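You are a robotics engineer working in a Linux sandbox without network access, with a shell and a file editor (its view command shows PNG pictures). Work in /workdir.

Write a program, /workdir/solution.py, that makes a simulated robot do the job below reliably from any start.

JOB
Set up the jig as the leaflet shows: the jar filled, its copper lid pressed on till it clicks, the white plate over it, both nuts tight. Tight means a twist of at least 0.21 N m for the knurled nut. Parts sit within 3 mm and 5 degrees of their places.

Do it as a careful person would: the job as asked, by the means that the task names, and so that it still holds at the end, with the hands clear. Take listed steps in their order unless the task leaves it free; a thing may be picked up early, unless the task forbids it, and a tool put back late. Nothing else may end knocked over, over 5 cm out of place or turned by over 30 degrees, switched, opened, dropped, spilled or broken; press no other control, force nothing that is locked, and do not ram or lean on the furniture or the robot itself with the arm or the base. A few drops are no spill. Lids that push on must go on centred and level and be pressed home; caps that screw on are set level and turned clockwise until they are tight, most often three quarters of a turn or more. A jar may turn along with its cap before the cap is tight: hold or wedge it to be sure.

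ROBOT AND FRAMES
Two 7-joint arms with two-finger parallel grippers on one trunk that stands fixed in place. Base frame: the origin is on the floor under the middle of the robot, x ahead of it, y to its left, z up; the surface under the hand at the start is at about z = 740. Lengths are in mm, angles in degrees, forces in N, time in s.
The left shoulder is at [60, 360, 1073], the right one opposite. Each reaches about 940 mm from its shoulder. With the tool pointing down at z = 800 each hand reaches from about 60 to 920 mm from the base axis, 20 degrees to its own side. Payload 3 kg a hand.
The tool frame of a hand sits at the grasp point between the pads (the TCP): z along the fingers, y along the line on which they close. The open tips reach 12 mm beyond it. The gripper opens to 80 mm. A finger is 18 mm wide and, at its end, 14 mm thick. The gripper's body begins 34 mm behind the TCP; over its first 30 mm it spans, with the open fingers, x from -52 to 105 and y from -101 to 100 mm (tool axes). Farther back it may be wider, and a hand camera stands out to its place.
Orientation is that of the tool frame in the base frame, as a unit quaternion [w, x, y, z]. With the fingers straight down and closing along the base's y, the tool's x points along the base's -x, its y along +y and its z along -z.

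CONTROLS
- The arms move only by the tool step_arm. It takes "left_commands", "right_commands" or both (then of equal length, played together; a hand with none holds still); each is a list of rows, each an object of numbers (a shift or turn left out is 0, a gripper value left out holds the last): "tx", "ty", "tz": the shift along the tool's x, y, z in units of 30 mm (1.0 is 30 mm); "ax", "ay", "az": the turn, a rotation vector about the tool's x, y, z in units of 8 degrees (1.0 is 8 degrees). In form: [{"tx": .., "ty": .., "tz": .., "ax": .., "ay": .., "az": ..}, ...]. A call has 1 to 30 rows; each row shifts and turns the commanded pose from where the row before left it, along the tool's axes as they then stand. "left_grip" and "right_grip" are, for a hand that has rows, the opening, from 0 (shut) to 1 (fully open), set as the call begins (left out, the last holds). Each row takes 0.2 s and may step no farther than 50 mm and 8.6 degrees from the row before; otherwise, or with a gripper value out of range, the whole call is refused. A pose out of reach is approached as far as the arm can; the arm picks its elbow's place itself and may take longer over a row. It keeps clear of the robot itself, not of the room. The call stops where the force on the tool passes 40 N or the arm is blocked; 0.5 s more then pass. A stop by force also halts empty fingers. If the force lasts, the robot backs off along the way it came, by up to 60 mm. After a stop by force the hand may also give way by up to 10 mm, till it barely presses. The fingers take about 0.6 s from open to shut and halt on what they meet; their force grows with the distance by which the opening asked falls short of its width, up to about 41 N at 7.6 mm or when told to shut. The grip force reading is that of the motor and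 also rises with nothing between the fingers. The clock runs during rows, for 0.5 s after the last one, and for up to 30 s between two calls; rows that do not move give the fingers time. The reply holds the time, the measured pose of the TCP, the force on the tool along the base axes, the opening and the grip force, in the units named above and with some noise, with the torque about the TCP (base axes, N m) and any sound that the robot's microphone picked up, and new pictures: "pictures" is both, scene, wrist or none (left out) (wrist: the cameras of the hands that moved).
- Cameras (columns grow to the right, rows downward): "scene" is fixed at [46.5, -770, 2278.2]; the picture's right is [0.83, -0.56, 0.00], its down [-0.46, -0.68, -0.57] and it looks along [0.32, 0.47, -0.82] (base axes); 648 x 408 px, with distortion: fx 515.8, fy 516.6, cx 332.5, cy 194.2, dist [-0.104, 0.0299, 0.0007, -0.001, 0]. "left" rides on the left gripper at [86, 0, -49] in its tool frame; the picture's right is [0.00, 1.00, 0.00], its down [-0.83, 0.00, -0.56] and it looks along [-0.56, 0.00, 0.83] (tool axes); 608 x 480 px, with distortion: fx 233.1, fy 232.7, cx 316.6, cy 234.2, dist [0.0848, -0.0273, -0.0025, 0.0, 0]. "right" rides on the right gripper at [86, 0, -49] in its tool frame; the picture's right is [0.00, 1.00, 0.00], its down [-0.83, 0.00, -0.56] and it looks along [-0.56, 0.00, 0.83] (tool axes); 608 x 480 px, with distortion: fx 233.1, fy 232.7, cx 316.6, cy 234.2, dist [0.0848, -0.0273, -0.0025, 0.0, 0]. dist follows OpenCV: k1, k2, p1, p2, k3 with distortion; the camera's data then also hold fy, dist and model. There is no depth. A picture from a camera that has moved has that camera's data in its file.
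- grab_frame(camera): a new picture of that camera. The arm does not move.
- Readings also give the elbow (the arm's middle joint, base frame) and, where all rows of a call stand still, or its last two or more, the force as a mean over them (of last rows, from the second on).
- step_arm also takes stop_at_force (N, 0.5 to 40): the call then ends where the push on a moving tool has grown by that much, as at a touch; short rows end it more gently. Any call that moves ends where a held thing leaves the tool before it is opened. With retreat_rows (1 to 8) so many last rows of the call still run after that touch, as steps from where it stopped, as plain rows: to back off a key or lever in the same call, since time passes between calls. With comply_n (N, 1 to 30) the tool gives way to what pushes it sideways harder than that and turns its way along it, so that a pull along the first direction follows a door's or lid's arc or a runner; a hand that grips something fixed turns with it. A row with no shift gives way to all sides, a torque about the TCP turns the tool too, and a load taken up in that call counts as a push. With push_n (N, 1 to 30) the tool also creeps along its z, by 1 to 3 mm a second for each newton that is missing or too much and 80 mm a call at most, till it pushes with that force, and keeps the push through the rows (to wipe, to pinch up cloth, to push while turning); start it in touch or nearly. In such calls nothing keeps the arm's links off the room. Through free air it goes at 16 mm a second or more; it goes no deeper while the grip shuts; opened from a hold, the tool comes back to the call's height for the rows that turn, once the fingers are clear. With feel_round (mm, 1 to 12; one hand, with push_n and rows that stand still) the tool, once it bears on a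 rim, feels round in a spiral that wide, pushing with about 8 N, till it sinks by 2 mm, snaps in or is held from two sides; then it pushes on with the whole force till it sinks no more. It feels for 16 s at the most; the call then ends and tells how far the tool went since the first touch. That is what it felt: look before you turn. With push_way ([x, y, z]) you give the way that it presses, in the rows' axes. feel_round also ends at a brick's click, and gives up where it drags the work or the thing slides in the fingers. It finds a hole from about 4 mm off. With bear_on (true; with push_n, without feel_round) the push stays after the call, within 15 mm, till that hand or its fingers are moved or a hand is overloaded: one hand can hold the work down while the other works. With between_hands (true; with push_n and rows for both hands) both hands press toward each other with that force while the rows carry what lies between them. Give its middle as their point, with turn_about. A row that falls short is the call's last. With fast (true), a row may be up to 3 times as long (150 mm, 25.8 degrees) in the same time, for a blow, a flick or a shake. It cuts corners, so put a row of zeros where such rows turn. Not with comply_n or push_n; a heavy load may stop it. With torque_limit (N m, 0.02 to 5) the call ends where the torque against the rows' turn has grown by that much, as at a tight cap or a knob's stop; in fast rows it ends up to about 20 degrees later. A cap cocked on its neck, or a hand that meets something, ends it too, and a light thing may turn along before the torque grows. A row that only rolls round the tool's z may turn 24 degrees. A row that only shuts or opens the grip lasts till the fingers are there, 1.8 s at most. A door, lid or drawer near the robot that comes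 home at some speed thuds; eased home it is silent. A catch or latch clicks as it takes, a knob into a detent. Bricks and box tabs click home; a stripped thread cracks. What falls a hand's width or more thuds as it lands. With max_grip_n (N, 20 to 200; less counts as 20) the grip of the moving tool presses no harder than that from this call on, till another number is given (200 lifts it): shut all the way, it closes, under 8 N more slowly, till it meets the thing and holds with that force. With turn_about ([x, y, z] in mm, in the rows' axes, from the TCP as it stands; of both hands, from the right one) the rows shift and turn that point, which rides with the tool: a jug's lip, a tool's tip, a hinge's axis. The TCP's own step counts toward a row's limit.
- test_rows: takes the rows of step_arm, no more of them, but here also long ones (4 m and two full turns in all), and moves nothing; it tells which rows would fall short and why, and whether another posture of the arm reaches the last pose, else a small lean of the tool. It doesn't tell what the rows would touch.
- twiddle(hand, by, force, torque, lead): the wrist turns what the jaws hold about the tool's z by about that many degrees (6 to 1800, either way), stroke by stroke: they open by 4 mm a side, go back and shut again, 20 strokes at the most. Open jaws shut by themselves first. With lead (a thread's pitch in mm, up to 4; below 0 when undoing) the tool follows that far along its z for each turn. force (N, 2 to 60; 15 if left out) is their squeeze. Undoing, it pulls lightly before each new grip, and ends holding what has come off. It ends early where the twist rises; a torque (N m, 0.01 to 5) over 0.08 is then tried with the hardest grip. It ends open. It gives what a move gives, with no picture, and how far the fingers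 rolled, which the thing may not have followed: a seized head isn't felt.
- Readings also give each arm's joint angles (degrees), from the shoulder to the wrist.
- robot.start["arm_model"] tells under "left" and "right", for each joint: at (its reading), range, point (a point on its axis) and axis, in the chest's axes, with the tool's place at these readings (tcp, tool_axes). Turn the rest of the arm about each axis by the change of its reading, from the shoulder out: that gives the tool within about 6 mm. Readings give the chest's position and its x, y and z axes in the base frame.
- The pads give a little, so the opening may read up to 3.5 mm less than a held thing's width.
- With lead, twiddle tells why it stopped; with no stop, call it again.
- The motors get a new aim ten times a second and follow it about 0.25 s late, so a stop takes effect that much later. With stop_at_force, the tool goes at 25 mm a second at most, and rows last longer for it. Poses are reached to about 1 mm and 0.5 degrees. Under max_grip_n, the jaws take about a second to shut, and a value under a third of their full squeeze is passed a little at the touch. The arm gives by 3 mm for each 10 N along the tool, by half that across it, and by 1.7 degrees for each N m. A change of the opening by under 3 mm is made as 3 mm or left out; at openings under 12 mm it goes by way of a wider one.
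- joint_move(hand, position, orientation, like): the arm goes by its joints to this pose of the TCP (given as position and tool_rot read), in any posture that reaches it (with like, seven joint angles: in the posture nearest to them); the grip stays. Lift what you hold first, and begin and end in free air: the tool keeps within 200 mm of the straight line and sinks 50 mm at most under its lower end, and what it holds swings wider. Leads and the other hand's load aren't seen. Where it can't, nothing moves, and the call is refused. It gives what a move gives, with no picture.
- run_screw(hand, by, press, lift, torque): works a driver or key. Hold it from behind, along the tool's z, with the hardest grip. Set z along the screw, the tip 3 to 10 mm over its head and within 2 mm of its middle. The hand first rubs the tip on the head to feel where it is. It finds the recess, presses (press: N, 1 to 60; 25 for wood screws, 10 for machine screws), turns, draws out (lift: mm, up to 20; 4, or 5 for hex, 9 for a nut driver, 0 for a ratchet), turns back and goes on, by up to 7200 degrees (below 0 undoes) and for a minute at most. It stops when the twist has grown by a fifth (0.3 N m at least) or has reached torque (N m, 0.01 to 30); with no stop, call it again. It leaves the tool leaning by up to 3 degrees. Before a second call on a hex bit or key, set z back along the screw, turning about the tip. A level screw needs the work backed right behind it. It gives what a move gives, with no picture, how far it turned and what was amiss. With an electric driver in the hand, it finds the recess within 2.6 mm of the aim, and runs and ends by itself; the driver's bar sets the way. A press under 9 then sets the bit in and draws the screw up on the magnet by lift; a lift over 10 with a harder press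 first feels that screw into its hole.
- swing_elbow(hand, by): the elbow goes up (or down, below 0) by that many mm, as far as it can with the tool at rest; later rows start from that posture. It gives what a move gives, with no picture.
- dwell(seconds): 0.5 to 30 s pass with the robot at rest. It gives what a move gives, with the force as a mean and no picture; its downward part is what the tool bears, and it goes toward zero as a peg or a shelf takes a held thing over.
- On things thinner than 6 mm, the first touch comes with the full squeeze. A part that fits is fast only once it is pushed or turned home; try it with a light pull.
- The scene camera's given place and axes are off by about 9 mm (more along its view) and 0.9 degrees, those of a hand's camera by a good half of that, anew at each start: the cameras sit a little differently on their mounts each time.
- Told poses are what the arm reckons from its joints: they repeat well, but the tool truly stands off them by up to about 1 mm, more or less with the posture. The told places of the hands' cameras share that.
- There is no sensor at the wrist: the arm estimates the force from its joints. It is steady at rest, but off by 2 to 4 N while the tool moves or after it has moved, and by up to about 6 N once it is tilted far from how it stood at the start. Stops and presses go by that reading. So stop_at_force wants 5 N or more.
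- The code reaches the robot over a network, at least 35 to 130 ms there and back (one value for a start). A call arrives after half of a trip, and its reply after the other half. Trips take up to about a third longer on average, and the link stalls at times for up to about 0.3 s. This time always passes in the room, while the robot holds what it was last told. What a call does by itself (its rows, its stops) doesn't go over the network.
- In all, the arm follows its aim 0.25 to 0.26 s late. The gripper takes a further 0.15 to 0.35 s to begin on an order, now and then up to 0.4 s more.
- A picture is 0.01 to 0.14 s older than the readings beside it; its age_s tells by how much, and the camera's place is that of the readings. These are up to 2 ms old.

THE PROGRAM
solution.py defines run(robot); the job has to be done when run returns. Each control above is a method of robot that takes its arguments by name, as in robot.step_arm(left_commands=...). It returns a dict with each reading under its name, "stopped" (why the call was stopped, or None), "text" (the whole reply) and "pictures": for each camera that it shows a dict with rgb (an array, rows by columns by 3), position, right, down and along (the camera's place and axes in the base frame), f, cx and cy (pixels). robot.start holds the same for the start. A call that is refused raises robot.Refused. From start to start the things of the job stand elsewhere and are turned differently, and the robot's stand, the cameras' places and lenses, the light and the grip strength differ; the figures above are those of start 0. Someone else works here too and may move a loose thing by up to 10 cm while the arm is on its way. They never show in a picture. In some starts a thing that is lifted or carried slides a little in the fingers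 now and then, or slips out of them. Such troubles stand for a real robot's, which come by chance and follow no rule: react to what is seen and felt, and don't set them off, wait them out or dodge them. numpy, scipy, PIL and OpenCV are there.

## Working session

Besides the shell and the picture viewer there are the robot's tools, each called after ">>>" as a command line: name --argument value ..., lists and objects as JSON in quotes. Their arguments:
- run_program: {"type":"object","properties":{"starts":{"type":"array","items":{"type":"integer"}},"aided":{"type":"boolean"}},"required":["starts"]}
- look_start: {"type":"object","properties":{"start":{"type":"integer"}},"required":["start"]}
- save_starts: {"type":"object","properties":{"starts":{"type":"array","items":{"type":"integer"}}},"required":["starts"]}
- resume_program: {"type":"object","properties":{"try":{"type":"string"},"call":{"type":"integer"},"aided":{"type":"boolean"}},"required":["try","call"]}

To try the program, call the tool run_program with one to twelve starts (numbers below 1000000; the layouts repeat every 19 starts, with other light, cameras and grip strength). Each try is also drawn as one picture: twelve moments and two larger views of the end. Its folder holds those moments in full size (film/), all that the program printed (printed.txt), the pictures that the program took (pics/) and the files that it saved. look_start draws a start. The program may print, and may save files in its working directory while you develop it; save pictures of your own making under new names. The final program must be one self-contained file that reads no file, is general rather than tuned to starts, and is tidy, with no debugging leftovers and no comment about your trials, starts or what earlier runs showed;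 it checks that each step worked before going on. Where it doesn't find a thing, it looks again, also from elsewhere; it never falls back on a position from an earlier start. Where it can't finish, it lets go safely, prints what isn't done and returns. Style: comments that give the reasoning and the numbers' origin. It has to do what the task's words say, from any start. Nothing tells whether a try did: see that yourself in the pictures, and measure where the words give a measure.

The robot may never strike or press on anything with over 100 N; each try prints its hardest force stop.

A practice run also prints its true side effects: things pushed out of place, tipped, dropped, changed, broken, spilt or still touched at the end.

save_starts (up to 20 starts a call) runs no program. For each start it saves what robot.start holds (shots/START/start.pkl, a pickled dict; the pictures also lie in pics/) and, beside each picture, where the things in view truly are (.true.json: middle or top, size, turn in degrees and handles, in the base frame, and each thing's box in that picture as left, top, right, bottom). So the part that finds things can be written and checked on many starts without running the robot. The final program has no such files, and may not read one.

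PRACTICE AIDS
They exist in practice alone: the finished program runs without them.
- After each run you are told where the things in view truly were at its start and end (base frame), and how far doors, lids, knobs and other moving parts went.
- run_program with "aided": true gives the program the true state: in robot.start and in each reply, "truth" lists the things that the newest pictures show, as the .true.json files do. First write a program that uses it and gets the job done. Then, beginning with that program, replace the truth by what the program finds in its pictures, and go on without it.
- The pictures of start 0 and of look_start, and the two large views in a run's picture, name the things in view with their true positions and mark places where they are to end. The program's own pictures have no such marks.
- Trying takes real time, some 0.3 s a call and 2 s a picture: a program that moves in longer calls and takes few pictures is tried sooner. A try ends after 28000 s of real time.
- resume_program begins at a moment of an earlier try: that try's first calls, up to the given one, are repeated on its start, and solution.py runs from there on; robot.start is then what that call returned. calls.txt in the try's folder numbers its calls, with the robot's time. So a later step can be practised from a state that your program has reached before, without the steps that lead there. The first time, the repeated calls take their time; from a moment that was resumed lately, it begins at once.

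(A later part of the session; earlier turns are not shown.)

```bash
cd /workdir; ls; wc -l src/*.py solution.py; cat build.sh; ls runs | tail -30
```

```text
build.sh
cal0.npy
cal1.py
cal2.py
cal3.py
dev.py
exp
exp.py
fell.py
geo.py
kin.py
lib0.py
mont.py
pics
plans.sh
runs
shots
solution.py
src
src_v1
src_v2
start0
t1.py
t10.py
t11.py
t2.py
t3.py
t4.py
t5.py
t6.py
t7.py
t8.py
t9.py
v
vis0.py
   126 src/p1.py
   238 src/p2.py
   407 src/p3.py
   319 src/p4.py
   556 src/p5.py
    40 src/z_dev.py
  1686 solution.py
  3372 total
cd /workdir; if [ "$1" = final ]; then cat src/p*.py > solution.py; else cat src/p*.py src/z_dev.py > solution.py; fi; python -c "import solution"
018_start0
018_start1
018_start13
018_start2
018_start4
018_start7
019_start20
019_start21
019_start22
019_start23
019_start24
019_start25
019_start26
019_start27
020_start13
020_start3
020_start9
021_start13
022_start0
022_start1
022_start10
022_start11
022_start12
022_start14
022_start2
022_start4
022_start5
022_start6
022_start7
022_start8
```

```bash
cd /workdir; cat src/p1.py src/p2.py
```

```text
"""Set up the hold-down jig: ring, jar, three bundles, lid, spacers, plate, washers, nuts.

Lengths are in mm, angles in degrees, forces in N, all in the robot's base frame.
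"""
import collections
import itertools

import cv2
import numpy as np
from scipy.ndimage import gaussian_filter1d, map_coordinates
from scipy.optimize import least_squares
from scipy.spatial import cKDTree
from scipy.spatial.transform import Rotation

# ---------------------------------------------------------------------------
# Sizes. The parts are the same at every start; they were measured with the
# calibrated hand cameras and with the jaws. Heights count from the floor.
# ---------------------------------------------------------------------------
TABLE = 740.0
BASE_HALF = (78.5, 125.5)       # the jig's black base, half sizes
BASE_TOP = TABLE + 12
DISC_RADIUS, DISC_TOP = 54.5, TABLE + 16
POST_Y, POST_RADIUS, SHOULDER = 96.0, 10.0, TABLE + 137.5
STUD_RADIUS, STUD_TOP = 4.0, TABLE + 196

# Each part's radius (of the plate, half its length) and height.
SIZE = {"ring": (67.0, 18.0), "jar": (54.5, 142.0), "bundle": (22.0, 110.0), "lid": (55.5, 14.0),
        "spacer": (10.0, 25.0), "plate": (120.0, 10.0), "washer": (12.0, 8.0), "nut": (14.7, 17.0)}
RING_WALL, JAR_FLOOR, NUT_COLLAR, HOLE_RADIUS = 11.2, 4.0, (8.0, 5.0), 4.6
PLATE_HALF, REST_HALF, REST_HEIGHT = (120.0, 29.0), (72.0, 32.0), 14.0
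LEAFLET_LENGTH = 330.0
REVERSIBLE = ("ring", "spacer", "plate", "washer")      # the same either way up

ORIGIN, UP = np.zeros(3), np.array([0.0, 0.0, 1.0])
CAMERA_IN_TOOL = np.array([86.0, 0.0, -49.0])


class Failed(Exception):
    """A step could not be done."""


# ---------------------------------------------------------------------------
# Geometry
# ---------------------------------------------------------------------------
def turn(vector):
    """Rotation matrix of a rotation vector in degrees."""
    return Rotation.from_rotvec(np.asarray(vector, float), degrees=True).as_matrix()


def spin(yaw):
    c, s = np.cos(np.radians(yaw)), np.sin(np.radians(yaw))
    return np.array([[c, -s, 0.0], [s, c, 0.0], [0.0, 0.0, 1.0]])


def heading(yaw):
    return np.array([np.cos(np.radians(yaw)), np.sin(np.radians(yaw)), 0.0])


def bearing(vector):
    return float(np.degrees(np.arctan2(vector[1], vector[0])))


def frame_about(axis, yaw):
    """The frame with this z axis whose y axis is nearest to heading(yaw + 90)."""
    across = heading(yaw + 90)
    across = unit(across - (across @ axis) * axis)
    return np.array([np.cross(across, axis), across, axis]).T


def tool_axes(yaw, pitch=0.0, roll=0.0):
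    """Fingers down. The camera looks along heading(yaw); pitch leans the fingers that way."""
    angles = np.stack(np.broadcast_arrays(yaw, -pitch, roll), -1)
    return Rotation.from_euler("ZYX", angles, degrees=True).as_matrix() * (-1, 1, -1)


def tool_angles(axes, near):
    """Yaw, pitch and roll of a tool frame; the yaw lies within half a turn of `near`."""
    yaw, lean, roll = Rotation.from_matrix(axes * (-1, 1, -1)).as_euler("ZYX", degrees=True)
    return np.array([near + wrap(yaw - near), -lean, roll])


def at(point, z):
    return np.array([point[0], point[1], z], float)


def apart(a, b):
    """Distance over the table."""
    return float(np.hypot(a[0] - b[0], a[1] - b[1]))


def unit(v):
    v = np.asarray(v, float)
    return v / (np.linalg.norm(v, axis=-1, keepdims=True) + 1e-9)


def wrap(angle, period=360.0):
    return (angle + period / 2) % period - period / 2


# An edge is three arrays: its points, its tangents and the directions to its outside.
def line(a, b, outside, n):
    a, b = np.asarray(a, float), np.asarray(b, float)
    steps = (np.arange(n)[:, None] + 0.5) / n
    return a + steps * (b - a), np.tile(unit(b - a), (n, 1)), np.tile(unit(outside), (n, 1))


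def circle(centre, radius, n, first=0.0, last=360.0, outward=1.0, upward=0.0):
    a = np.radians(first + (last - first) * (np.arange(n) + 0.5) / n)
    out = np.c_[np.cos(a), np.sin(a), 0 * a]
    return centre + radius * out, np.c_[-np.sin(a), np.cos(a), 0 * a], outward * out + upward * UP


def join(*edges):
    return tuple(np.vstack(part) for part in zip(*edges))


def tube(foot, radius, height):
    """Points about 5 mm apart on an upright tube."""
    ring = circle(foot, radius, int(max(8, 1.3 * radius)))[0]
    return np.vstack([ring + z * UP for z in np.linspace(0, height, int(height / 7) + 2)])


def block(foot, half, height, yaw):
    """Points about 5 mm apart on the top of a low block."""
    a, b = (np.linspace(-h, h, int(h / 2.5) + 1) for h in half)
    return (foot + height * UP + a[:, None, None] * heading(yaw) + b[:, None] * heading(yaw + 90)).reshape(-1, 3)


# ---------------------------------------------------------------------------
# Pictures
# ---------------------------------------------------------------------------
class View:
    """One picture of a hand camera, with the camera's place corrected by its mount."""

    def __init__(self, picture, mount=np.zeros(6), opening=80.0):
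        self.picture, self.opening = picture, opening
        self.rgb = picture["rgb"].astype(np.float32)
        self.told_place = np.array(picture["position"], float)
        told = np.array([picture["right"], picture["down"], picture["along"]], float).T
        self.told_axes = Rotation.from_matrix(told).as_matrix()
        self.focal = np.array([picture["f"], picture.get("fy", picture["f"])])
        self.centre = np.array([picture["cx"], picture["cy"]])
        self.dist = np.array(picture.get("dist", np.zeros(5)), float)
        self.grey = self.rgb.mean(2)
        self.maps = {}
        self.set_mount(mount)

    def set_mount(self, mount):
        """mount: the shift (mm) and the turn (degrees) of the camera, in its own axes."""
        self.place = self.told_place + self.told_axes @ mount[:3]
        self.axes = self.told_axes @ turn(mount[3:])
        self.mount, self.fingers = mount, None

    def project(self, points):
        c = (np.asarray(points, float) - self.place) @ self.axes
        depth = np.maximum(c[..., 2], 1.0)
        x, y = c[..., 0] / depth, c[..., 1] / depth
        k1, k2, p1, p2, k3 = self.dist
        r2 = np.minimum(x * x + y * y, 3.2)     # the lens model folds back beyond the corners
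        gain = 1 + r2 * (k1 + r2 * (k2 + r2 * k3))
        u = x * gain + 2 * p1 * x * y + p2 * (r2 + 2 * x * x)
        v = y * gain + p1 * (r2 + 2 * y * y) + 2 * p2 * x * y
        return np.stack([u, v], -1) * self.focal + self.centre

    def rays(self, pixels):
        lens = np.array([[self.focal[0], 0, self.centre[0]],
                         [0, self.focal[1], self.centre[1]], [0, 0, 1]])
        flat = cv2.undistortPointsIter(np.asarray(pixels, float).reshape(-1, 1, 2), lens,
                                       self.dist, None, None, (3, 30, 1e-6)).reshape(-1, 2)
        return unit(np.c_[flat, np.ones(len(flat))] @ self.axes.T)

    def inside(self, pixels, margin=4):
        rows, columns = self.grey.shape
        u, v = pixels[..., 0], pixels[..., 1]
        return (u > margin) & (v > margin) & (u < columns - 1 - margin) & (v < rows - 1 - margin)

    def hidden(self, pixels):
        """Which pixels the hand's own fingers fill."""
        if self.fingers is None:
            self.fingers = np.zeros(self.grey.shape, np.uint8)
            own = in_tool_frame(self.picture, self.picture["rgb"][:1, :1], self.mount)
            for side, boxes in itertools.product((1, -1), FINGER_OUTLINE):
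                corners = [(x, side * (self.opening / 2 + y), z) for (z, inner, outer) in boxes
                           for x in (-11.5, 11.5) for y in (inner, outer)]
                cv2.fillConvexPoly(self.fingers, cv2.convexHull(own.project(corners).astype(np.int32)), 1)
            self.fingers[-25:] = 1      # the edge of the gripper's body
        rows, columns = self.grey.shape
        return self.fingers[np.clip(pixels[..., 1], 0, rows - 1).astype(int),
                            np.clip(pixels[..., 0], 0, columns - 1).astype(int)] > 0


# A finger's tip and its slanting root: (tool z, inner and outer side past half the opening).
FINGER_OUTLINE = (((10, -1, 15), (-8, -1, 15)), ((-7, 5, 18), (-30, 12, 34)), ((-28, 12, 34), (-45, 12, 50)))


def sample(image, pixels):
    return map_coordinates(image, [pixels[..., 1], pixels[..., 0]], order=1, mode="nearest")


def normals(view, edge):
    """Where an edge falls in the picture, and its outward normals there."""
    points, tangents, outsides = edge
    pixels = view.project(points)
    t = unit(view.project(points + 0.2 * tangents) - pixels)
    n = np.c_[-t[:, 1], t[:, 0]]
    n *= np.sign(np.sum(n * (view.project(points + 0.2 * outsides) - pixels), 1))[:, None]
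    return pixels, n


def find_edge(view, image, edge, sign, reach):
    """Search across an edge for the steepest step within `reach` pixels.

    sign is +1 where the image rises toward the outside, -1 where it falls, 0 for either.
    Gives the places found, the normals and the steepness (per pixel; 0 where there is none).
    """
    pixels, n = normals(view, edge)
    t = np.c_[n[:, 1], -n[:, 0]]
    s = np.arange(-reach - 2, reach + 2.01, 0.5)
    grid = (pixels[:, None, None] + s[None, :, None, None] * n[:, None, None]
            + np.array([-1.0, 0.0, 1.0])[None, None, :, None] * t[:, None, None])
    slope = 2 * gaussian_filter1d(sample(image, grid).mean(2), 1.4, axis=1, order=1, mode="nearest")
    slope = slope * sign if sign else np.abs(slope)
    k = np.argmax(slope[:, 4:-4], 1) + 4
    i = np.arange(len(k))
    before, peak, after = slope[i, k - 1], slope[i, k], slope[i, k + 1]
    between = np.clip(0.25 * (before - after) / np.minimum(before - 2 * peak + after, -1e-9), -0.5, 0.5)
    valid = (peak >= before) & (peak >= after) & view.inside(pixels)
    return pixels + (s[k] + between)[:, None] * n, n, peak * valid


def misfit(view, edge, found):
    """How far (pixels) the places found lie outside the edge."""
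    return np.sum((found[0] - view.project(edge[0])) * found[1], 1)


def top_view(view, image, grid, z):
    """The picture as seen from straight above on the plane at height z, and where it is valid."""
    pixels = view.project(np.dstack([grid, np.full(grid.shape[:2], z)])).astype(np.float32)
    return cv2.remap(image, pixels[..., 0], pixels[..., 1], cv2.INTER_LINEAR), pixels


def table_grid(x_range, y_range, step):
    return np.dstack(np.meshgrid(np.arange(*x_range, step), np.arange(*y_range, step), indexing="ij"))


def kernel_grid(half, step):
    n = int(half / step)
    return table_grid((-n * step, n * step + 1e-6), (-n * step, n * step + 1e-6), step)


# ---------------------------------------------------------------------------
# The jig, and how each camera sits on its mount
# ---------------------------------------------------------------------------
WORK_X, WORK_Y = (440.0, 1100.0), (-700.0, 700.0)    # all that the arms can reach on the table


class Jig:
    def __init__(self, x, y, yaw, rise=0.0):
        self.centre, self.yaw, self.rise = np.array([x, y, 0.0]), yaw, rise
        self.front, self.side = -heading(yaw), heading(yaw + 90)

    def post(self, side):
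        """side is +1 for the left post and -1 for the right one."""
        return self.centre + side * POST_Y * self.side

    def edges(self, eye):
        """The steps between black and pale that show the jig from `eye`, with their signs."""
        edges = []
        # The base's top edges are rounded; their outline runs about 2 mm under its top.
        middle = at(self.centre, BASE_TOP - 2 + self.rise)
        for out, along, (a, b) in ((self.front, self.side, BASE_HALF), (self.side, self.front, BASE_HALF[::-1])):
            for sign in (1, -1):
                m = middle + sign * a * out
                edges.append((line(m - (b - 8) * along, m + (b - 8) * along, sign * out, 24), 1,
                              (eye - m) @ (sign * out) < -10))
        far = np.degrees(np.arctan2(*(self.centre - eye)[1::-1]))
        edges.append((circle(at(self.centre, DISC_TOP + self.rise), DISC_RADIUS, 40, far - 110, far + 110), -1, True))
        return edges


def spot_jig(view):
    """The jig's rough place from one picture: a dark oblong with a pale disc in its middle."""
    step = 4.0
    grid, k = table_grid(WORK_X, WORK_Y, step), kernel_grid(150, step)
    flat, pixels = top_view(view, np.log(view.grey + 10), grid, BASE_TOP)
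    seen = view.inside(pixels)
    flat = np.where(seen, flat, np.median(flat[seen])).astype(np.float32)
    best = (0.0, None)
    for yaw in range(-45, 46, 3):
        x, y = k @ heading(yaw)[:2], k @ heading(yaw + 90)[:2]
        black = (abs(x) < BASE_HALF[0]) & (abs(y) < BASE_HALF[1]) & (np.hypot(x, y) > DISC_RADIUS)
        score = cv2.matchTemplate(flat, 1 - black.astype(np.float32), cv2.TM_CCOEFF_NORMED)
        i, j = np.unravel_index(np.argmax(score), score.shape)
        if score[i, j] > best[0]:
            best = (score[i, j], Jig(*grid[i + len(k) // 2, j + len(k) // 2], yaw))
    return best


def pad_edges(opening=80.0):
    """Outline of the two black pads in the tool frame, as the hand's own camera sees it."""
    edges = []
    for side in (1, -1):
        def p(x, y, z):
            return np.array([x, side * (opening / 2 + y), z])
        edges += [line(p(10, 2, 8), p(10, 6.5, 8), [0, 0, 1], 10),
                  line(p(10.2, 8.22, 6), p(10.8, 8.12, -5), [0, side, 0], 14),
                  line(p(7, 7.45, -7), p(-5, 7.45, -7), [0, side, 0], 10),
                  line(p(-7, 1.5, -7), p(-7, 6, -7), [-1, 0, 0], 8)]
    return join(*edges)


def in_tool_frame(picture, rgb, mount=np.zeros(6)):
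    """The same camera, but placed in the tool frame (the axes that the task gives)."""
    sin, cos = 0.5625, 0.8268
    return View(dict(picture, rgb=rgb, position=CAMERA_IN_TOOL, right=[0, 1, 0],
                     down=[-cos, 0, -sin], along=[-sin, 0, cos]), mount)


def calibrate(pictures):
    """Find a camera's mount, and the jig, from pictures of the jig taken all round it.

    The pads (10 cm from the lens) mostly tell the camera's shift, the jig (30 cm) its turn.
    Gives the mount, the jig, and the share of the edges that fit within a pixel.
    """
    # Only the fingers stay put from picture to picture, so the median shows them alone.
    own = in_tool_frame(pictures[0], np.median([p["rgb"] for p in pictures], 0))
    pads = pad_edges()
    soft = cv2.GaussianBlur(np.log(own.grey + 10), (0, 0), 1.5)
    _, n = normals(own, pads)
    # The mount is off by some 5 mm, more along the view: try shifts to three times that.
    shifts = np.array(list(itertools.product(np.arange(-14, 14.1), np.arange(-14, 14.1), np.arange(-20, 21, 2))))
    pixels = own.project(pads[0] - (shifts @ own.axes.T)[:, None])
    contrast = np.minimum(sample(soft, pixels + 2.5 * n) - sample(soft, pixels - 2.5 * n), 0.6).mean(1)
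    mount = np.r_[shifts[np.argmax(contrast)], 0, 0, 0]

    views = [View(p, mount) for p in pictures]
    spots = sorted((spot_jig(v) for v in views), key=lambda s: -s[0])[:3]
    x = np.r_[mount, np.median([[*j.centre[:2], j.yaw] for _, j in spots], 0), 0, 0, np.zeros(3 * len(views))]

    def unpack(x):
        own.set_mount(x[:6])
        for view, slip in zip(views, x[11:].reshape(-1, 3)):
            view.set_mount(x[:6])
            view.place = view.place + slip
        jig = Jig(*x[6:10])
        return [(own, pads, 1, True)] + [(v, *e) for v in views for e in jig.edges(v.told_place)]

    for reach in (7, 4, 2, 2):
        found = [find_edge(v, v.grey, edge, sign, reach) for v, edge, sign, _ in unpack(x)]
        used = [(f[2] > 4) & m[3] for f, m in zip(found, unpack(x))]

        def errors(x):
            # x[10]: blur and gamma move every edge toward the dark side by the same few tenths of a pixel.
            return np.concatenate([(misfit(v, edge, f) - sign * x[10])[ok]
                                   for (v, edge, sign, _), f, ok in zip(unpack(x), found, used)])

        def residuals(x):
            e, scale = errors(x), reach / 5
            # Each told pose is off by a few tenths of a mm; edge points on one line err together.
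            return np.r_[np.sign(e) * scale * np.sqrt(np.log1p((e / scale) ** 2)), 1.5 * x[11:], 0.3 * x[9]]

        x = least_squares(residuals, x, max_nfev=8).x
    wanted = sum(len(f[2]) * m[3] for f, m in zip(found, unpack(x)))
    return x[:6], Jig(*x[6:10]), np.sum(np.abs(errors(x)) < 1) / wanted
```

```bash
cd /workdir; cat src/p3.py
```

```text
# ---------------------------------------------------------------------------
# Finding the parts
# ---------------------------------------------------------------------------
COLOUR = {"ring": "blue", "jar": "copper", "lid": "copper", "bundle": "purple", "spacer": "dark",
          "washer": "dark", "nut": "brass", "plate": "white"}


def skin(kind):
    """Points on a part in its own frame, for keeping clear of it."""
    radius, height = SIZE[kind]
    if kind == "plate":
        return np.vstack([block(ORIGIN, PLATE_HALF, z, 0) for z in (0, height)])
    if kind == "nut":
        collar = NUT_COLLAR[1]
        return np.vstack([tube(collar * UP, radius, height - collar), tube(ORIGIN, NUT_COLLAR[0], height)])
    radii = {"jar": (radius, radius - 2), "ring": (radius, radius - RING_WALL)}
    return np.vstack([tube(ORIGIN, r, height) for r in radii.get(kind, np.arange(radius, 0, -8))])


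SKIN = {kind: skin(kind) for kind in SIZE}


class Part:
    """The middle of a part's foot and its axes: z is its own up, x the plate's long way or the jar's label."""

    def __init__(self, kind, foot, axes=np.eye(3)):
        self.kind, self.foot, self.axes = kind, np.array(foot, float), axes
        self.radius, self.height = SIZE[kind]
        self.axis, self.yaw = axes[:, 2], bearing(axes[:, 0])
        self.middle = self.foot + self.axis * self.height / 2
        self.tilt = float(np.degrees(np.arccos(np.clip(self.axis[2], -1, 1))))

    def __str__(self):
        return f"{self.kind} at ({self.middle[0]:.0f}, {self.middle[1]:.0f})"

    @classmethod
    def about(cls, kind, middle, axes):
        return cls(kind, middle - axes[:, 2] * SIZE[kind][1] / 2, axes)

    def reversed(self):
        return Part.about(self.kind, self.middle, self.axes * (1, -1, -1))

    def surface(self):
        return self.foot + SKIN[self.kind] @ self.axes.T

    def covers(self, points, margin=0.0):
        """Which points lie over or under the part."""
        flat = np.asarray(points, float)[..., :2]
        if self.kind != "plate" and self.tilt < 10:
            return np.linalg.norm(flat - self.middle[:2], axis=-1) < self.radius + margin
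        return cKDTree(self.surface()[:, :2]).query(flat, distance_upper_bound=margin + 4)[0] < np.inf


def colour_map(view, name):
    """How much of a colour each pixel shows, about 0 for none and 1 for a part of that colour.

    Light and colour cast differ, so colours are taken relative to the grey table. Then the logs
    of red/green and blue/green are: ring -0.5, 0.3; lid 0.47, -0.18; jar floor 0.31, -0.16;
    nut 0.17, -0.5; bundle 0.25, 0.5. The log of brightness is -0.9 for black parts and 0.34
    for the plate.
    """
    if not view.maps:
        flat, pixels = top_view(view, view.rgb, table_grid((530, 930), (-500, 560), 8.0), TABLE)
        table = flat[view.inside(pixels) & ~view.hidden(pixels)]
        if len(table) < 100:
            table = view.rgb[:300:4, ::4].reshape(-1, 3)
        # Most of what is darker than the table's upper third is shadow or jig.
        low, high = np.percentile(table.sum(1), (50, 80))
        grey = np.median(table[(table.sum(1) >= low) & (table.sum(1) <= high)], 0)
        r, g, b = cv2.split(cv2.GaussianBlur(view.rgb, (0, 0), 0.7) / grey.astype(np.float32) + 0.08)
        u, v, bright = np.log(r / g), np.log(b / g), (r + g + b) / 3.24
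        neutral = np.clip(2 - np.hypot(u, v) / 0.13, 0, 1)
        view.maps = {"blue": -u / 0.45,
                     "purple": np.minimum(u / 0.15, v / 0.35),
                     "copper": np.minimum.reduce([u / 0.28, (0.06 - v) / 0.15, (u + 0.6 * v) / 0.15]),
                     "brass": np.minimum((-v - u) / 0.3, -v / 0.4),
                     "dark": (0.9 - bright) / 0.45 * neutral,
                     "white": (bright - 1) / 0.3 * neutral,
                     "solid": (0.9 - bright) / 0.45 + np.clip(v, 0, None),
                     "bright": bright}
    return view.maps[name]


def mean_top_view(views, name, grid, z):
    """The mean over the views: only what truly lies at height z comes out at full strength."""
    total, weight = np.zeros(grid.shape[:2], np.float32), np.full(grid.shape[:2], 1e-3, np.float32)
    for view in views:
        flat, pixels = top_view(view, np.clip(colour_map(view, name), 0, 1), grid, z)
        drop = view.place[2] - z
        steep = drop / np.sqrt(drop ** 2 + np.sum((grid - view.place[:2]) ** 2, -1))
        w = (view.inside(pixels) & ~view.hidden(pixels)) * steep ** 2
        total += w * flat
        weight += w
    return total / weight * (weight > 0.15)


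def band_mean(image, step, inner, outer, mask=None):
    """The mean of an image between two radii round each of its cells."""
    r = np.linalg.norm(kernel_grid(outer, step), axis=-1)
    k = ((r >= inner) & (r <= outer)).astype(np.float32)
    mask = np.ones_like(image) if mask is None else mask.astype(np.float32)
    return cv2.filter2D(image * mask, -1, k) / np.maximum(cv2.filter2D(mask, -1, k), 0.3 * k.sum())


def peaks(score, grid, least, spacing, most=6):
    score, found = score.copy(), []
    while len(found) < most and score.max() > least:
        i = np.unravel_index(np.argmax(score), score.shape)
        found.append((float(score[i]), grid[i]))
        score[np.linalg.norm(grid - grid[i], axis=-1) < spacing] = -1
    return found


def silhouette(radius, low, high, eye):
    """The outline of a cylinder round the z axis: an arc of each end, and its two sides."""
    near = bearing(eye)
    spread = np.degrees(np.arccos(min(radius / max(np.hypot(*eye[:2]), 1e-3), 0.999)))
    arcs = {False: (near - spread, near + spread), True: (near + spread, near + 360 - spread)}
    n = int(np.clip(radius, 14, 40))
    sides = [line(radius * out + low * UP, radius * out + high * UP, out, int(np.clip((high - low) / 4, 2, 10)))
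             for out in (heading(near - spread), heading(near + spread))]
    return (circle(high * UP, radius, n, *arcs[bool(eye[2] > high)], upward=1),
            circle(low * UP, radius, n, *arcs[bool(eye[2] < low)], upward=-1), join(*sides))


def outline(kind, eye):
    """The edges that show a part, each with the colour that ends there. All is in the part's own frame."""
    (radius, height), colour, near = SIZE[kind], COLOUR[kind], bearing(eye)
    facing, hidden = (height, 0.0) if eye[2] > height / 2 else (0.0, height)    # its two ends
    if kind == "plate":
        edges = []
        for s in (1, -1):
            edges.append(circle(np.array([s * POST_Y, 0, facing]), HOLE_RADIUS, 24, outward=-1))
            for yaw, (a, b) in ((0, PLATE_HALF), (90, PLATE_HALF[::-1])):
                m, way = facing * UP + s * a * heading(yaw), (b - 6) * heading(yaw + 90)
                edges.append(line(m - way, m + way, s * heading(yaw), int(b / 4)))
        return [(join(*edges), "bright")]
    if kind == "jar":       # clear, but for its copper floor and the glint along its rim
        rim = circle(height * UP, radius + 0.3, 50), circle(height * UP, radius - 2.3, 50, outward=-1)
        return [(circle(JAR_FLOOR * UP, radius - 1.5, 40), colour), (join(*rim), "bright")]
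    if kind == "lid":       # its flange hides its wall
        return [(circle((height - 1) * UP, radius - 0.5, 70), colour)]
    if kind == "bundle":    # loose wrappers of radius 19.5 on both sides of a white band from 44 to 66 mm
        spread = np.degrees(np.arccos(min(radius / max(np.hypot(*eye[:2]), 1e-3), 0.999)))
        band = [circle(z * UP, radius, 22, near - spread, near + spread, 0, way) for z, way in ((44, -1), (66, 1))]
        return [(join(*(silhouette(19.5, z, z + 24, eye)[2] for z in (14, 72))), "solid"), (join(*band), "bright")]
    if kind == "nut":       # the knurled head hides most of the collar
        edges = [(join(*silhouette(radius - 0.1, NUT_COLLAR[1], height, eye)), colour)]
        if abs(eye[2] - facing) > 0.3 * np.linalg.norm(eye):
            edges.append((circle(facing * UP, STUD_RADIUS + 0.2, 20, outward=-1), "bright"))
        return edges
    edges = silhouette(radius, 0, height, eye)
    if kind == "ring":
        edges += (circle(facing * UP, radius - RING_WALL, 30, near - 80, near + 80, outward=-1),
                  circle(hidden * UP, radius - RING_WALL, 30, near + 100, near + 260, outward=-1))
    return [(join(*edges), colour)]


def fit_part(part, views, reach=5.0, z_doubt=0.7, tilt_doubt=0.01):
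    """Lay a part's outline on the views. Gives the part as fitted and the share of its outline seen.

    reach is how far (mm) it may lie from where it is thought to be, z_doubt the doubt in its height.
    """
    def posed(x):
        return Part.about(part.kind, part.middle + x[:3], part.axes @ turn(x[3:6]))

    def placed(edge, guess):
        return guess.foot + edge[0] @ guess.axes.T, edge[1] @ guess.axes.T, edge[2] @ guess.axes.T

    # x: the shift, the turn about the part's own axes, and the blur that moves all edges out or in alike
    x = np.zeros(7)
    doubts = np.array([30, 30, z_doubt / 2, tilt_doubt / 2, tilt_doubt / 2, 20 if part.kind == "plate" else 0.01, 0.3])
    for mm in (reach, reach / 2, 1.0, 1.0):
        guess, matches, seen = posed(x), [], 0
        for view in views:
            pixels = np.clip(mm * view.focal[0] / np.linalg.norm(view.place - guess.middle), 1.5, 14)
            for edge, colour in outline(part.kind, (view.place - guess.foot) @ guess.axes):
                found = find_edge(view, colour_map(view, colour), placed(edge, guess), -1, pixels)
                clear = view.inside(found[0]) & ~view.hidden(found[0])
                matches.append((view, edge, found, clear & (found[2] > (0.02 if part.kind == "jar" else 0.045))))
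                seen += clear.sum()

        def errors(x):
            guess = posed(x)
            return np.concatenate([(misfit(v, placed(edge, guess), f) - x[6])[ok] for v, edge, f, ok in matches])

        def residuals(x):
            e, scale = errors(x), max(mm / 3, 0.6)
            return np.r_[np.sign(e) * scale * np.sqrt(np.log1p((e / scale) ** 2)), x / doubts]

        x = least_squares(residuals, x, max_nfev=6).x
    return posed(x), np.sum(np.abs(errors(x)) < 1.2) / max(seen, 20)


class Leaflet:
    """The leaflet's board, found as the plane of printed features behind the jig."""

    def __init__(self, views, jig):
        sift, matcher = cv2.SIFT_create(contrastThreshold=0.02), cv2.BFMatcher()
        features, points = [], []
        for view in views:
            keys, looks = sift.detectAndCompute(np.clip(150 * colour_map(view, "bright"), 0, 255).astype(np.uint8), None)
            if len(keys) > 1:
                features.append((view.place, view.rays([k.pt for k in keys]), looks))
        for (p, rays_p, looks_p), (q, rays_q, looks_q) in itertools.combinations(features, 2):
            for best, second in matcher.knnMatch(looks_p, looks_q, k=2):
                a, b = rays_p[best.queryIdx], rays_q[best.trainIdx]
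                if best.distance < 0.75 * second.distance and a @ b < 0.985:    # 10 degrees of parallax
                    s, t = np.linalg.lstsq(np.c_[a, -b], q - p, rcond=None)[0]
                    if s > 0 and np.linalg.norm(p + s * a - q - t * b) < 4:
                        points.append(p + s * a)
        points = np.array(points).reshape(-1, 3)
        points = points[(points[:, 2] > TABLE + 10) & (points[:, 0] > jig.centre[0]) & (points[:, 0] < 1300)]
        self.points, inliers = np.zeros((0, 3)), []
        rng = np.random.default_rng(0)
        for _ in range(300 * (len(points) >= 30)):
            a, b, c = points[rng.choice(len(points), 3, replace=False)]
            normal = unit(np.cross(b - a, c - a))
            near = points[abs((points - a) @ normal) < 5]
            if np.hypot(*normal[:2]) > 0.6 and len(near) > len(inliers):
                inliers = near
        if len(inliers) < 30:
            return
        middle = inliers.mean(0)
        normal = np.linalg.svd(inliers - middle, full_matrices=False)[2][2]
        level = unit(np.cross(UP, normal))
        rise = np.cross(normal, level)
        # The outermost print lies up to 30 mm inside the board's edges.
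        s0, s1 = np.percentile((inliers - middle) @ level, (1, 99)) + (-35, 35)
        foot = middle - rise * (middle[2] - TABLE) / rise[2]
        self.points = np.array([foot + s * level + t * rise for s in np.arange(s0, s1 + 5, 8)
                                for t in np.arange(0, LEAFLET_LENGTH, 8)])

    def covers(self, points):
        if not len(self.points):
            return np.zeros(points.shape[:-1], bool)
        return cKDTree(self.points[:, :2]).query(points[..., :2], distance_upper_bound=8)[0] < 8


def spot_parts(views, kind, area, free, ground=None):
    """Likely places of one kind of part, best first, with scores of 0 to 1.

    It stands on the table, or, with ground(points), lies anyhow on whatever is there.
    """
    step = 2.0
    grid = table_grid(*area, step)
    free, name, (radius, height) = free(grid), COLOUR[kind], SIZE[kind]
    floor = ground(grid) if ground else np.full(grid.shape[:2], TABLE)

    def level(height):
        return mean_top_view(views, name, grid, floor + height)

    if kind == "plate":
        flat, k, best = level(REST_HEIGHT + height), kernel_grid(140, step), []
        for yaw in range(0, 180, 3):
            beyond = np.max(abs(k @ spin(yaw)[:2, :2]) - PLATE_HALF, -1)
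            inner, outer = beyond < 0, (beyond > 3) & (beyond < 14)
            score = cv2.filter2D(flat, -1, (inner / inner.sum() - outer / outer.sum()).astype(np.float32))
            best += [(s, Part(kind, at(p, TABLE + REST_HEIGHT), spin(yaw))) for s, p in peaks(score * free, grid, 0.2, 100, 1)]
        return sorted(best, key=lambda b: -b[0])[:1]
    if kind == "ring":
        flat = level(12)
        score = band_mean(flat, step, radius - 10, radius - 1) - band_mean(flat, step, 0, radius - 22)
    elif kind == "bundle" and not ground:       # purple above and below its white band
        score = np.sqrt(np.prod([np.maximum(band_mean(level(h), step, 0, radius - 3), 0) for h in (22, 88)], 0))
    elif kind == "bundle":
        score = 2 * band_mean(level(radius) ** 2, step, 0, 45)
    else:
        flat = level({"jar": JAR_FLOOR, "spacer": 12}.get(kind, height / 2))
        score = band_mean(flat, step, 0, radius - 1) - band_mean(flat, step, radius + 8, radius + 16, free)
    return [(s, Part(kind, at(p, ground(p[None])[0] if ground else TABLE))) for s, p in peaks(score * free, grid, 0.15, 1.7 * radius)]


def views_of(point, views, most=5):
    """The nearest of the views that show a point."""
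    shown = [v for v in views if v.inside(v.project(point), 10) and not v.hidden(v.project(point))]
    return sorted(shown, key=lambda v: np.linalg.norm(v.place - point))[:most]


# Least colour score, and least share of the outline seen, for a find to count. True parts
# reach about 1.5 times these; shadows, bolts and print stay under them.
ENOUGH = {"ring": (0.5, 0.45), "jar": (0.3, 0.35), "lid": (0.5, 0.4), "bundle": (0.35, 0.4),
          "plate": (0.45, 0.45), "nut": (0.5, 0.5), "spacer": (0.45, 0.55), "washer": (0.45, 0.65)}
ALIKE = (("ring",), ("lid", "jar"), ("plate",), ("bundle",), ("nut",), ("spacer", "washer"))


def find_parts(views, area, taken, wanted, ground=None):
    """The parts standing in an area. taken(grid) masks what is known; wanted counts each kind."""
    found = []

    def free(grid):
        return ~np.any([taken(grid)] + [p.covers(grid, 1) for p in found], 0)

    for kinds in ALIKE:
        if not any(wanted[k] for k in kinds):
            continue
        fits = []
        for kind in kinds:      # kinds of one colour compete for a place by their outlines
            for score, guess in spot_parts(views, kind, area, free, ground):
                near = views_of(guess.foot, views)
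                if score > ENOUGH[kind][0] * (0.6 if ground else 1) and len(near) >= 2:
                    part, share = fit_part(guess, near, 7)
                    if ground and kind != "plate":
                        other, _, other_share = any_pose(guess, near, ground)
                        if other_share > share + 0.03:
                            part, share = other, other_share
                    if share > ENOUGH[kind][1] and free(part.middle[None])[0]:
                        fits.append((share + score / 4, part))
        claimed = []
        for _, part in sorted(fits, key=lambda f: -f[0]):
            if not any(p.covers(part.middle, 5) for p in claimed):
                claimed.append(part)
                if sum(p.kind == part.kind for p in found) < wanted[part.kind]:
                    found.append(part)
    return found


def marks(kind):
    """Points, in a part's own frame, just inside the edges of what shows its colour."""
    radius, height = SIZE[kind]
    if kind == "plate":
        return np.array([(x, y, z) for x in np.linspace(-117, 117, 14) for y in (-26, 26) for z in (2, 8)])
    circles = {"ring": [(r, z) for r in (radius - 2, radius - RING_WALL + 2) for z in (2, height - 2)],
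               "jar": [(radius - 5, JAR_FLOOR), (radius - 20, JAR_FLOOR)],
               "lid": [(radius - 3, height - 1.5), (radius - 8, 2)],
               "bundle": [(15, z) for z in (12, 38, 72, 98)],
               "nut": [(radius - 1.2, NUT_COLLAR[1] + 1.2), (radius - 1.2, height - 1.2), (NUT_COLLAR[0] - 1, 1)]}
    circles = circles.get(kind, [(radius - 1.2, 1.2), (radius - 1.2, height - 1.2)])
    return np.vstack([circle(z * UP, r, 16)[0] for r, z in circles])


def colour_at(part, view):
    """How much of its colour shows at a part's place; None if the view does not hold it all."""
    pixels = view.project(part.foot + marks(part.kind) @ part.axes.T)
    if not np.all(view.inside(pixels) & ~view.hidden(pixels)):
        return None
    colour = "solid" if COLOUR[part.kind] == "dark" else COLOUR[part.kind]
    return np.mean(np.clip(sample(colour_map(view, colour), pixels), 0, 1))


def with_label(jar, views):
    """The jar with its x axis toward its label: a purple stripe, 82 degrees long, runs 86 mm over its foot."""
    angles = np.arange(0, 360, 2.0)
    total, weight = np.zeros(len(angles)), np.full(len(angles), 1e-3)
    points, _, out = (e @ jar.axes.T for e in circle(86 * UP, jar.radius, len(angles), -1, 359))
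    for view in views:
        pixels = view.project(jar.foot + points)
        facing = np.abs(np.sum(unit(view.place - jar.foot - points) * out, 1)) * (view.inside(pixels) & ~view.hidden(pixels))
        total += facing * np.clip(sample(colour_map(view, "purple"), pixels), 0, 1)
        weight += facing
    purple = np.minimum(total / weight, 0.5) - 0.25
    fit = gaussian_filter1d([np.sum(purple[abs(wrap(angles - a)) <= 41]) for a in angles], 1.5, mode="wrap")
    return Part("jar", jar.foot, jar.axes @ spin(angles[np.argmax(fit)]))


# The tilts at which each part can rest on a flat top. A nut also rests on the edges of its head and collar.
RESTS = {"ring": (0,), "jar": (0, 90), "bundle": (0, 90), "lid": (0, 180), "spacer": (0, 90),
         "plate": (0,), "washer": (0, 90), "nut": (0, 43, 90, 180)}


def any_pose(guess, views, ground):
    """Fit a part that may have fallen. Gives it, and the shares of its colour and its outline that show.

    Random guesses climb toward the pose that has most of its marks on the part's colour: one swarm
    for each way of resting on the ground(points), and a free one for a part that leans on something.
    """
    kind, rng, n = guess.kind, np.random.default_rng(0), 60
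    points, size = marks(kind) - guess.height / 2 * UP, np.hypot(guess.radius, guess.height / 2)
    maps = [np.clip(colour_map(v, COLOUR[kind]), 0, 1) for v in views]

    def unpack(x):      # x: the middle, the way of the tilt, the tilt, and the plate's yaw
        return x[:, :3], Rotation.from_euler("ZYZ", np.c_[x[:, 3:5], x[:, 5] - x[:, 3]], degrees=True).as_matrix()

    def colour(x):
        middles, axes = unpack(x)
        placed, total, count = middles[:, None] + points @ axes.transpose(0, 2, 1), 0, 1e-3
        for view, image in zip(views, maps):
            pixels = view.project(placed)
            seen = view.inside(pixels) & ~view.hidden(pixels)
            total, count = total + np.sum(sample(image, pixels) * seen, 1), count + seen.sum(1)
        return total / np.maximum(count, 1.5 * len(points)) - 0.05 * np.maximum(TABLE - placed[..., 2].min(1), 0)

    fits = []
    for tilt in (*RESTS[kind], None):
        free = tilt is None
        x = np.c_[guess.middle + rng.normal(0, size / 3, (n, 3)), rng.uniform(0, (360, 180, 360), (n, 3))]
        if free and size > 50 and guess.height < 20:       # wide, flat parts only lean a little
            x[:, 4] = rng.choice(RESTS[kind], n) + rng.normal(0, 12, n)
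        if not free:
            x[:, 4], depth = tilt, -((SKIN[kind] - guess.height / 2 * UP) @ turn([0, tilt, 0])[2]).min()
        x[:, 5] *= kind == "plate"
        score, steps = np.full(n, -np.inf), np.array([size / 3] * 2 + [free * size / 3, 40, free * 20, 40 * (kind == "plate")])
        for scale in np.geomspace(1, 0.02, 90 if free else 40):
            tries = x + scale * steps * rng.normal(size=x.shape) * (rng.random(x.shape) < 0.6)
            if not free:
                tries[:, 2] = ground(tries) + depth
            new = colour(tries)
            x[new > score], score = tries[new > score], np.maximum(new, score)
            order = np.argsort(score)
            x[order[:3]], score[order[:3]] = x[order[-3:]], score[order[-3:]]
        middles, axes = unpack(x[[np.argmax(score)]])
        part, share = fit_part(Part.about(kind, middles[0], axes[0]), views, 3, *((6, 12) if free else (1, 3 if tilt % 180 else 0.01)))
        fits.append((share + score.max() - 0.08 * free, part, score.max(), share))
    any_pose.dbg = fits
    return max(fits, key=lambda f: f[0])[1:]
```

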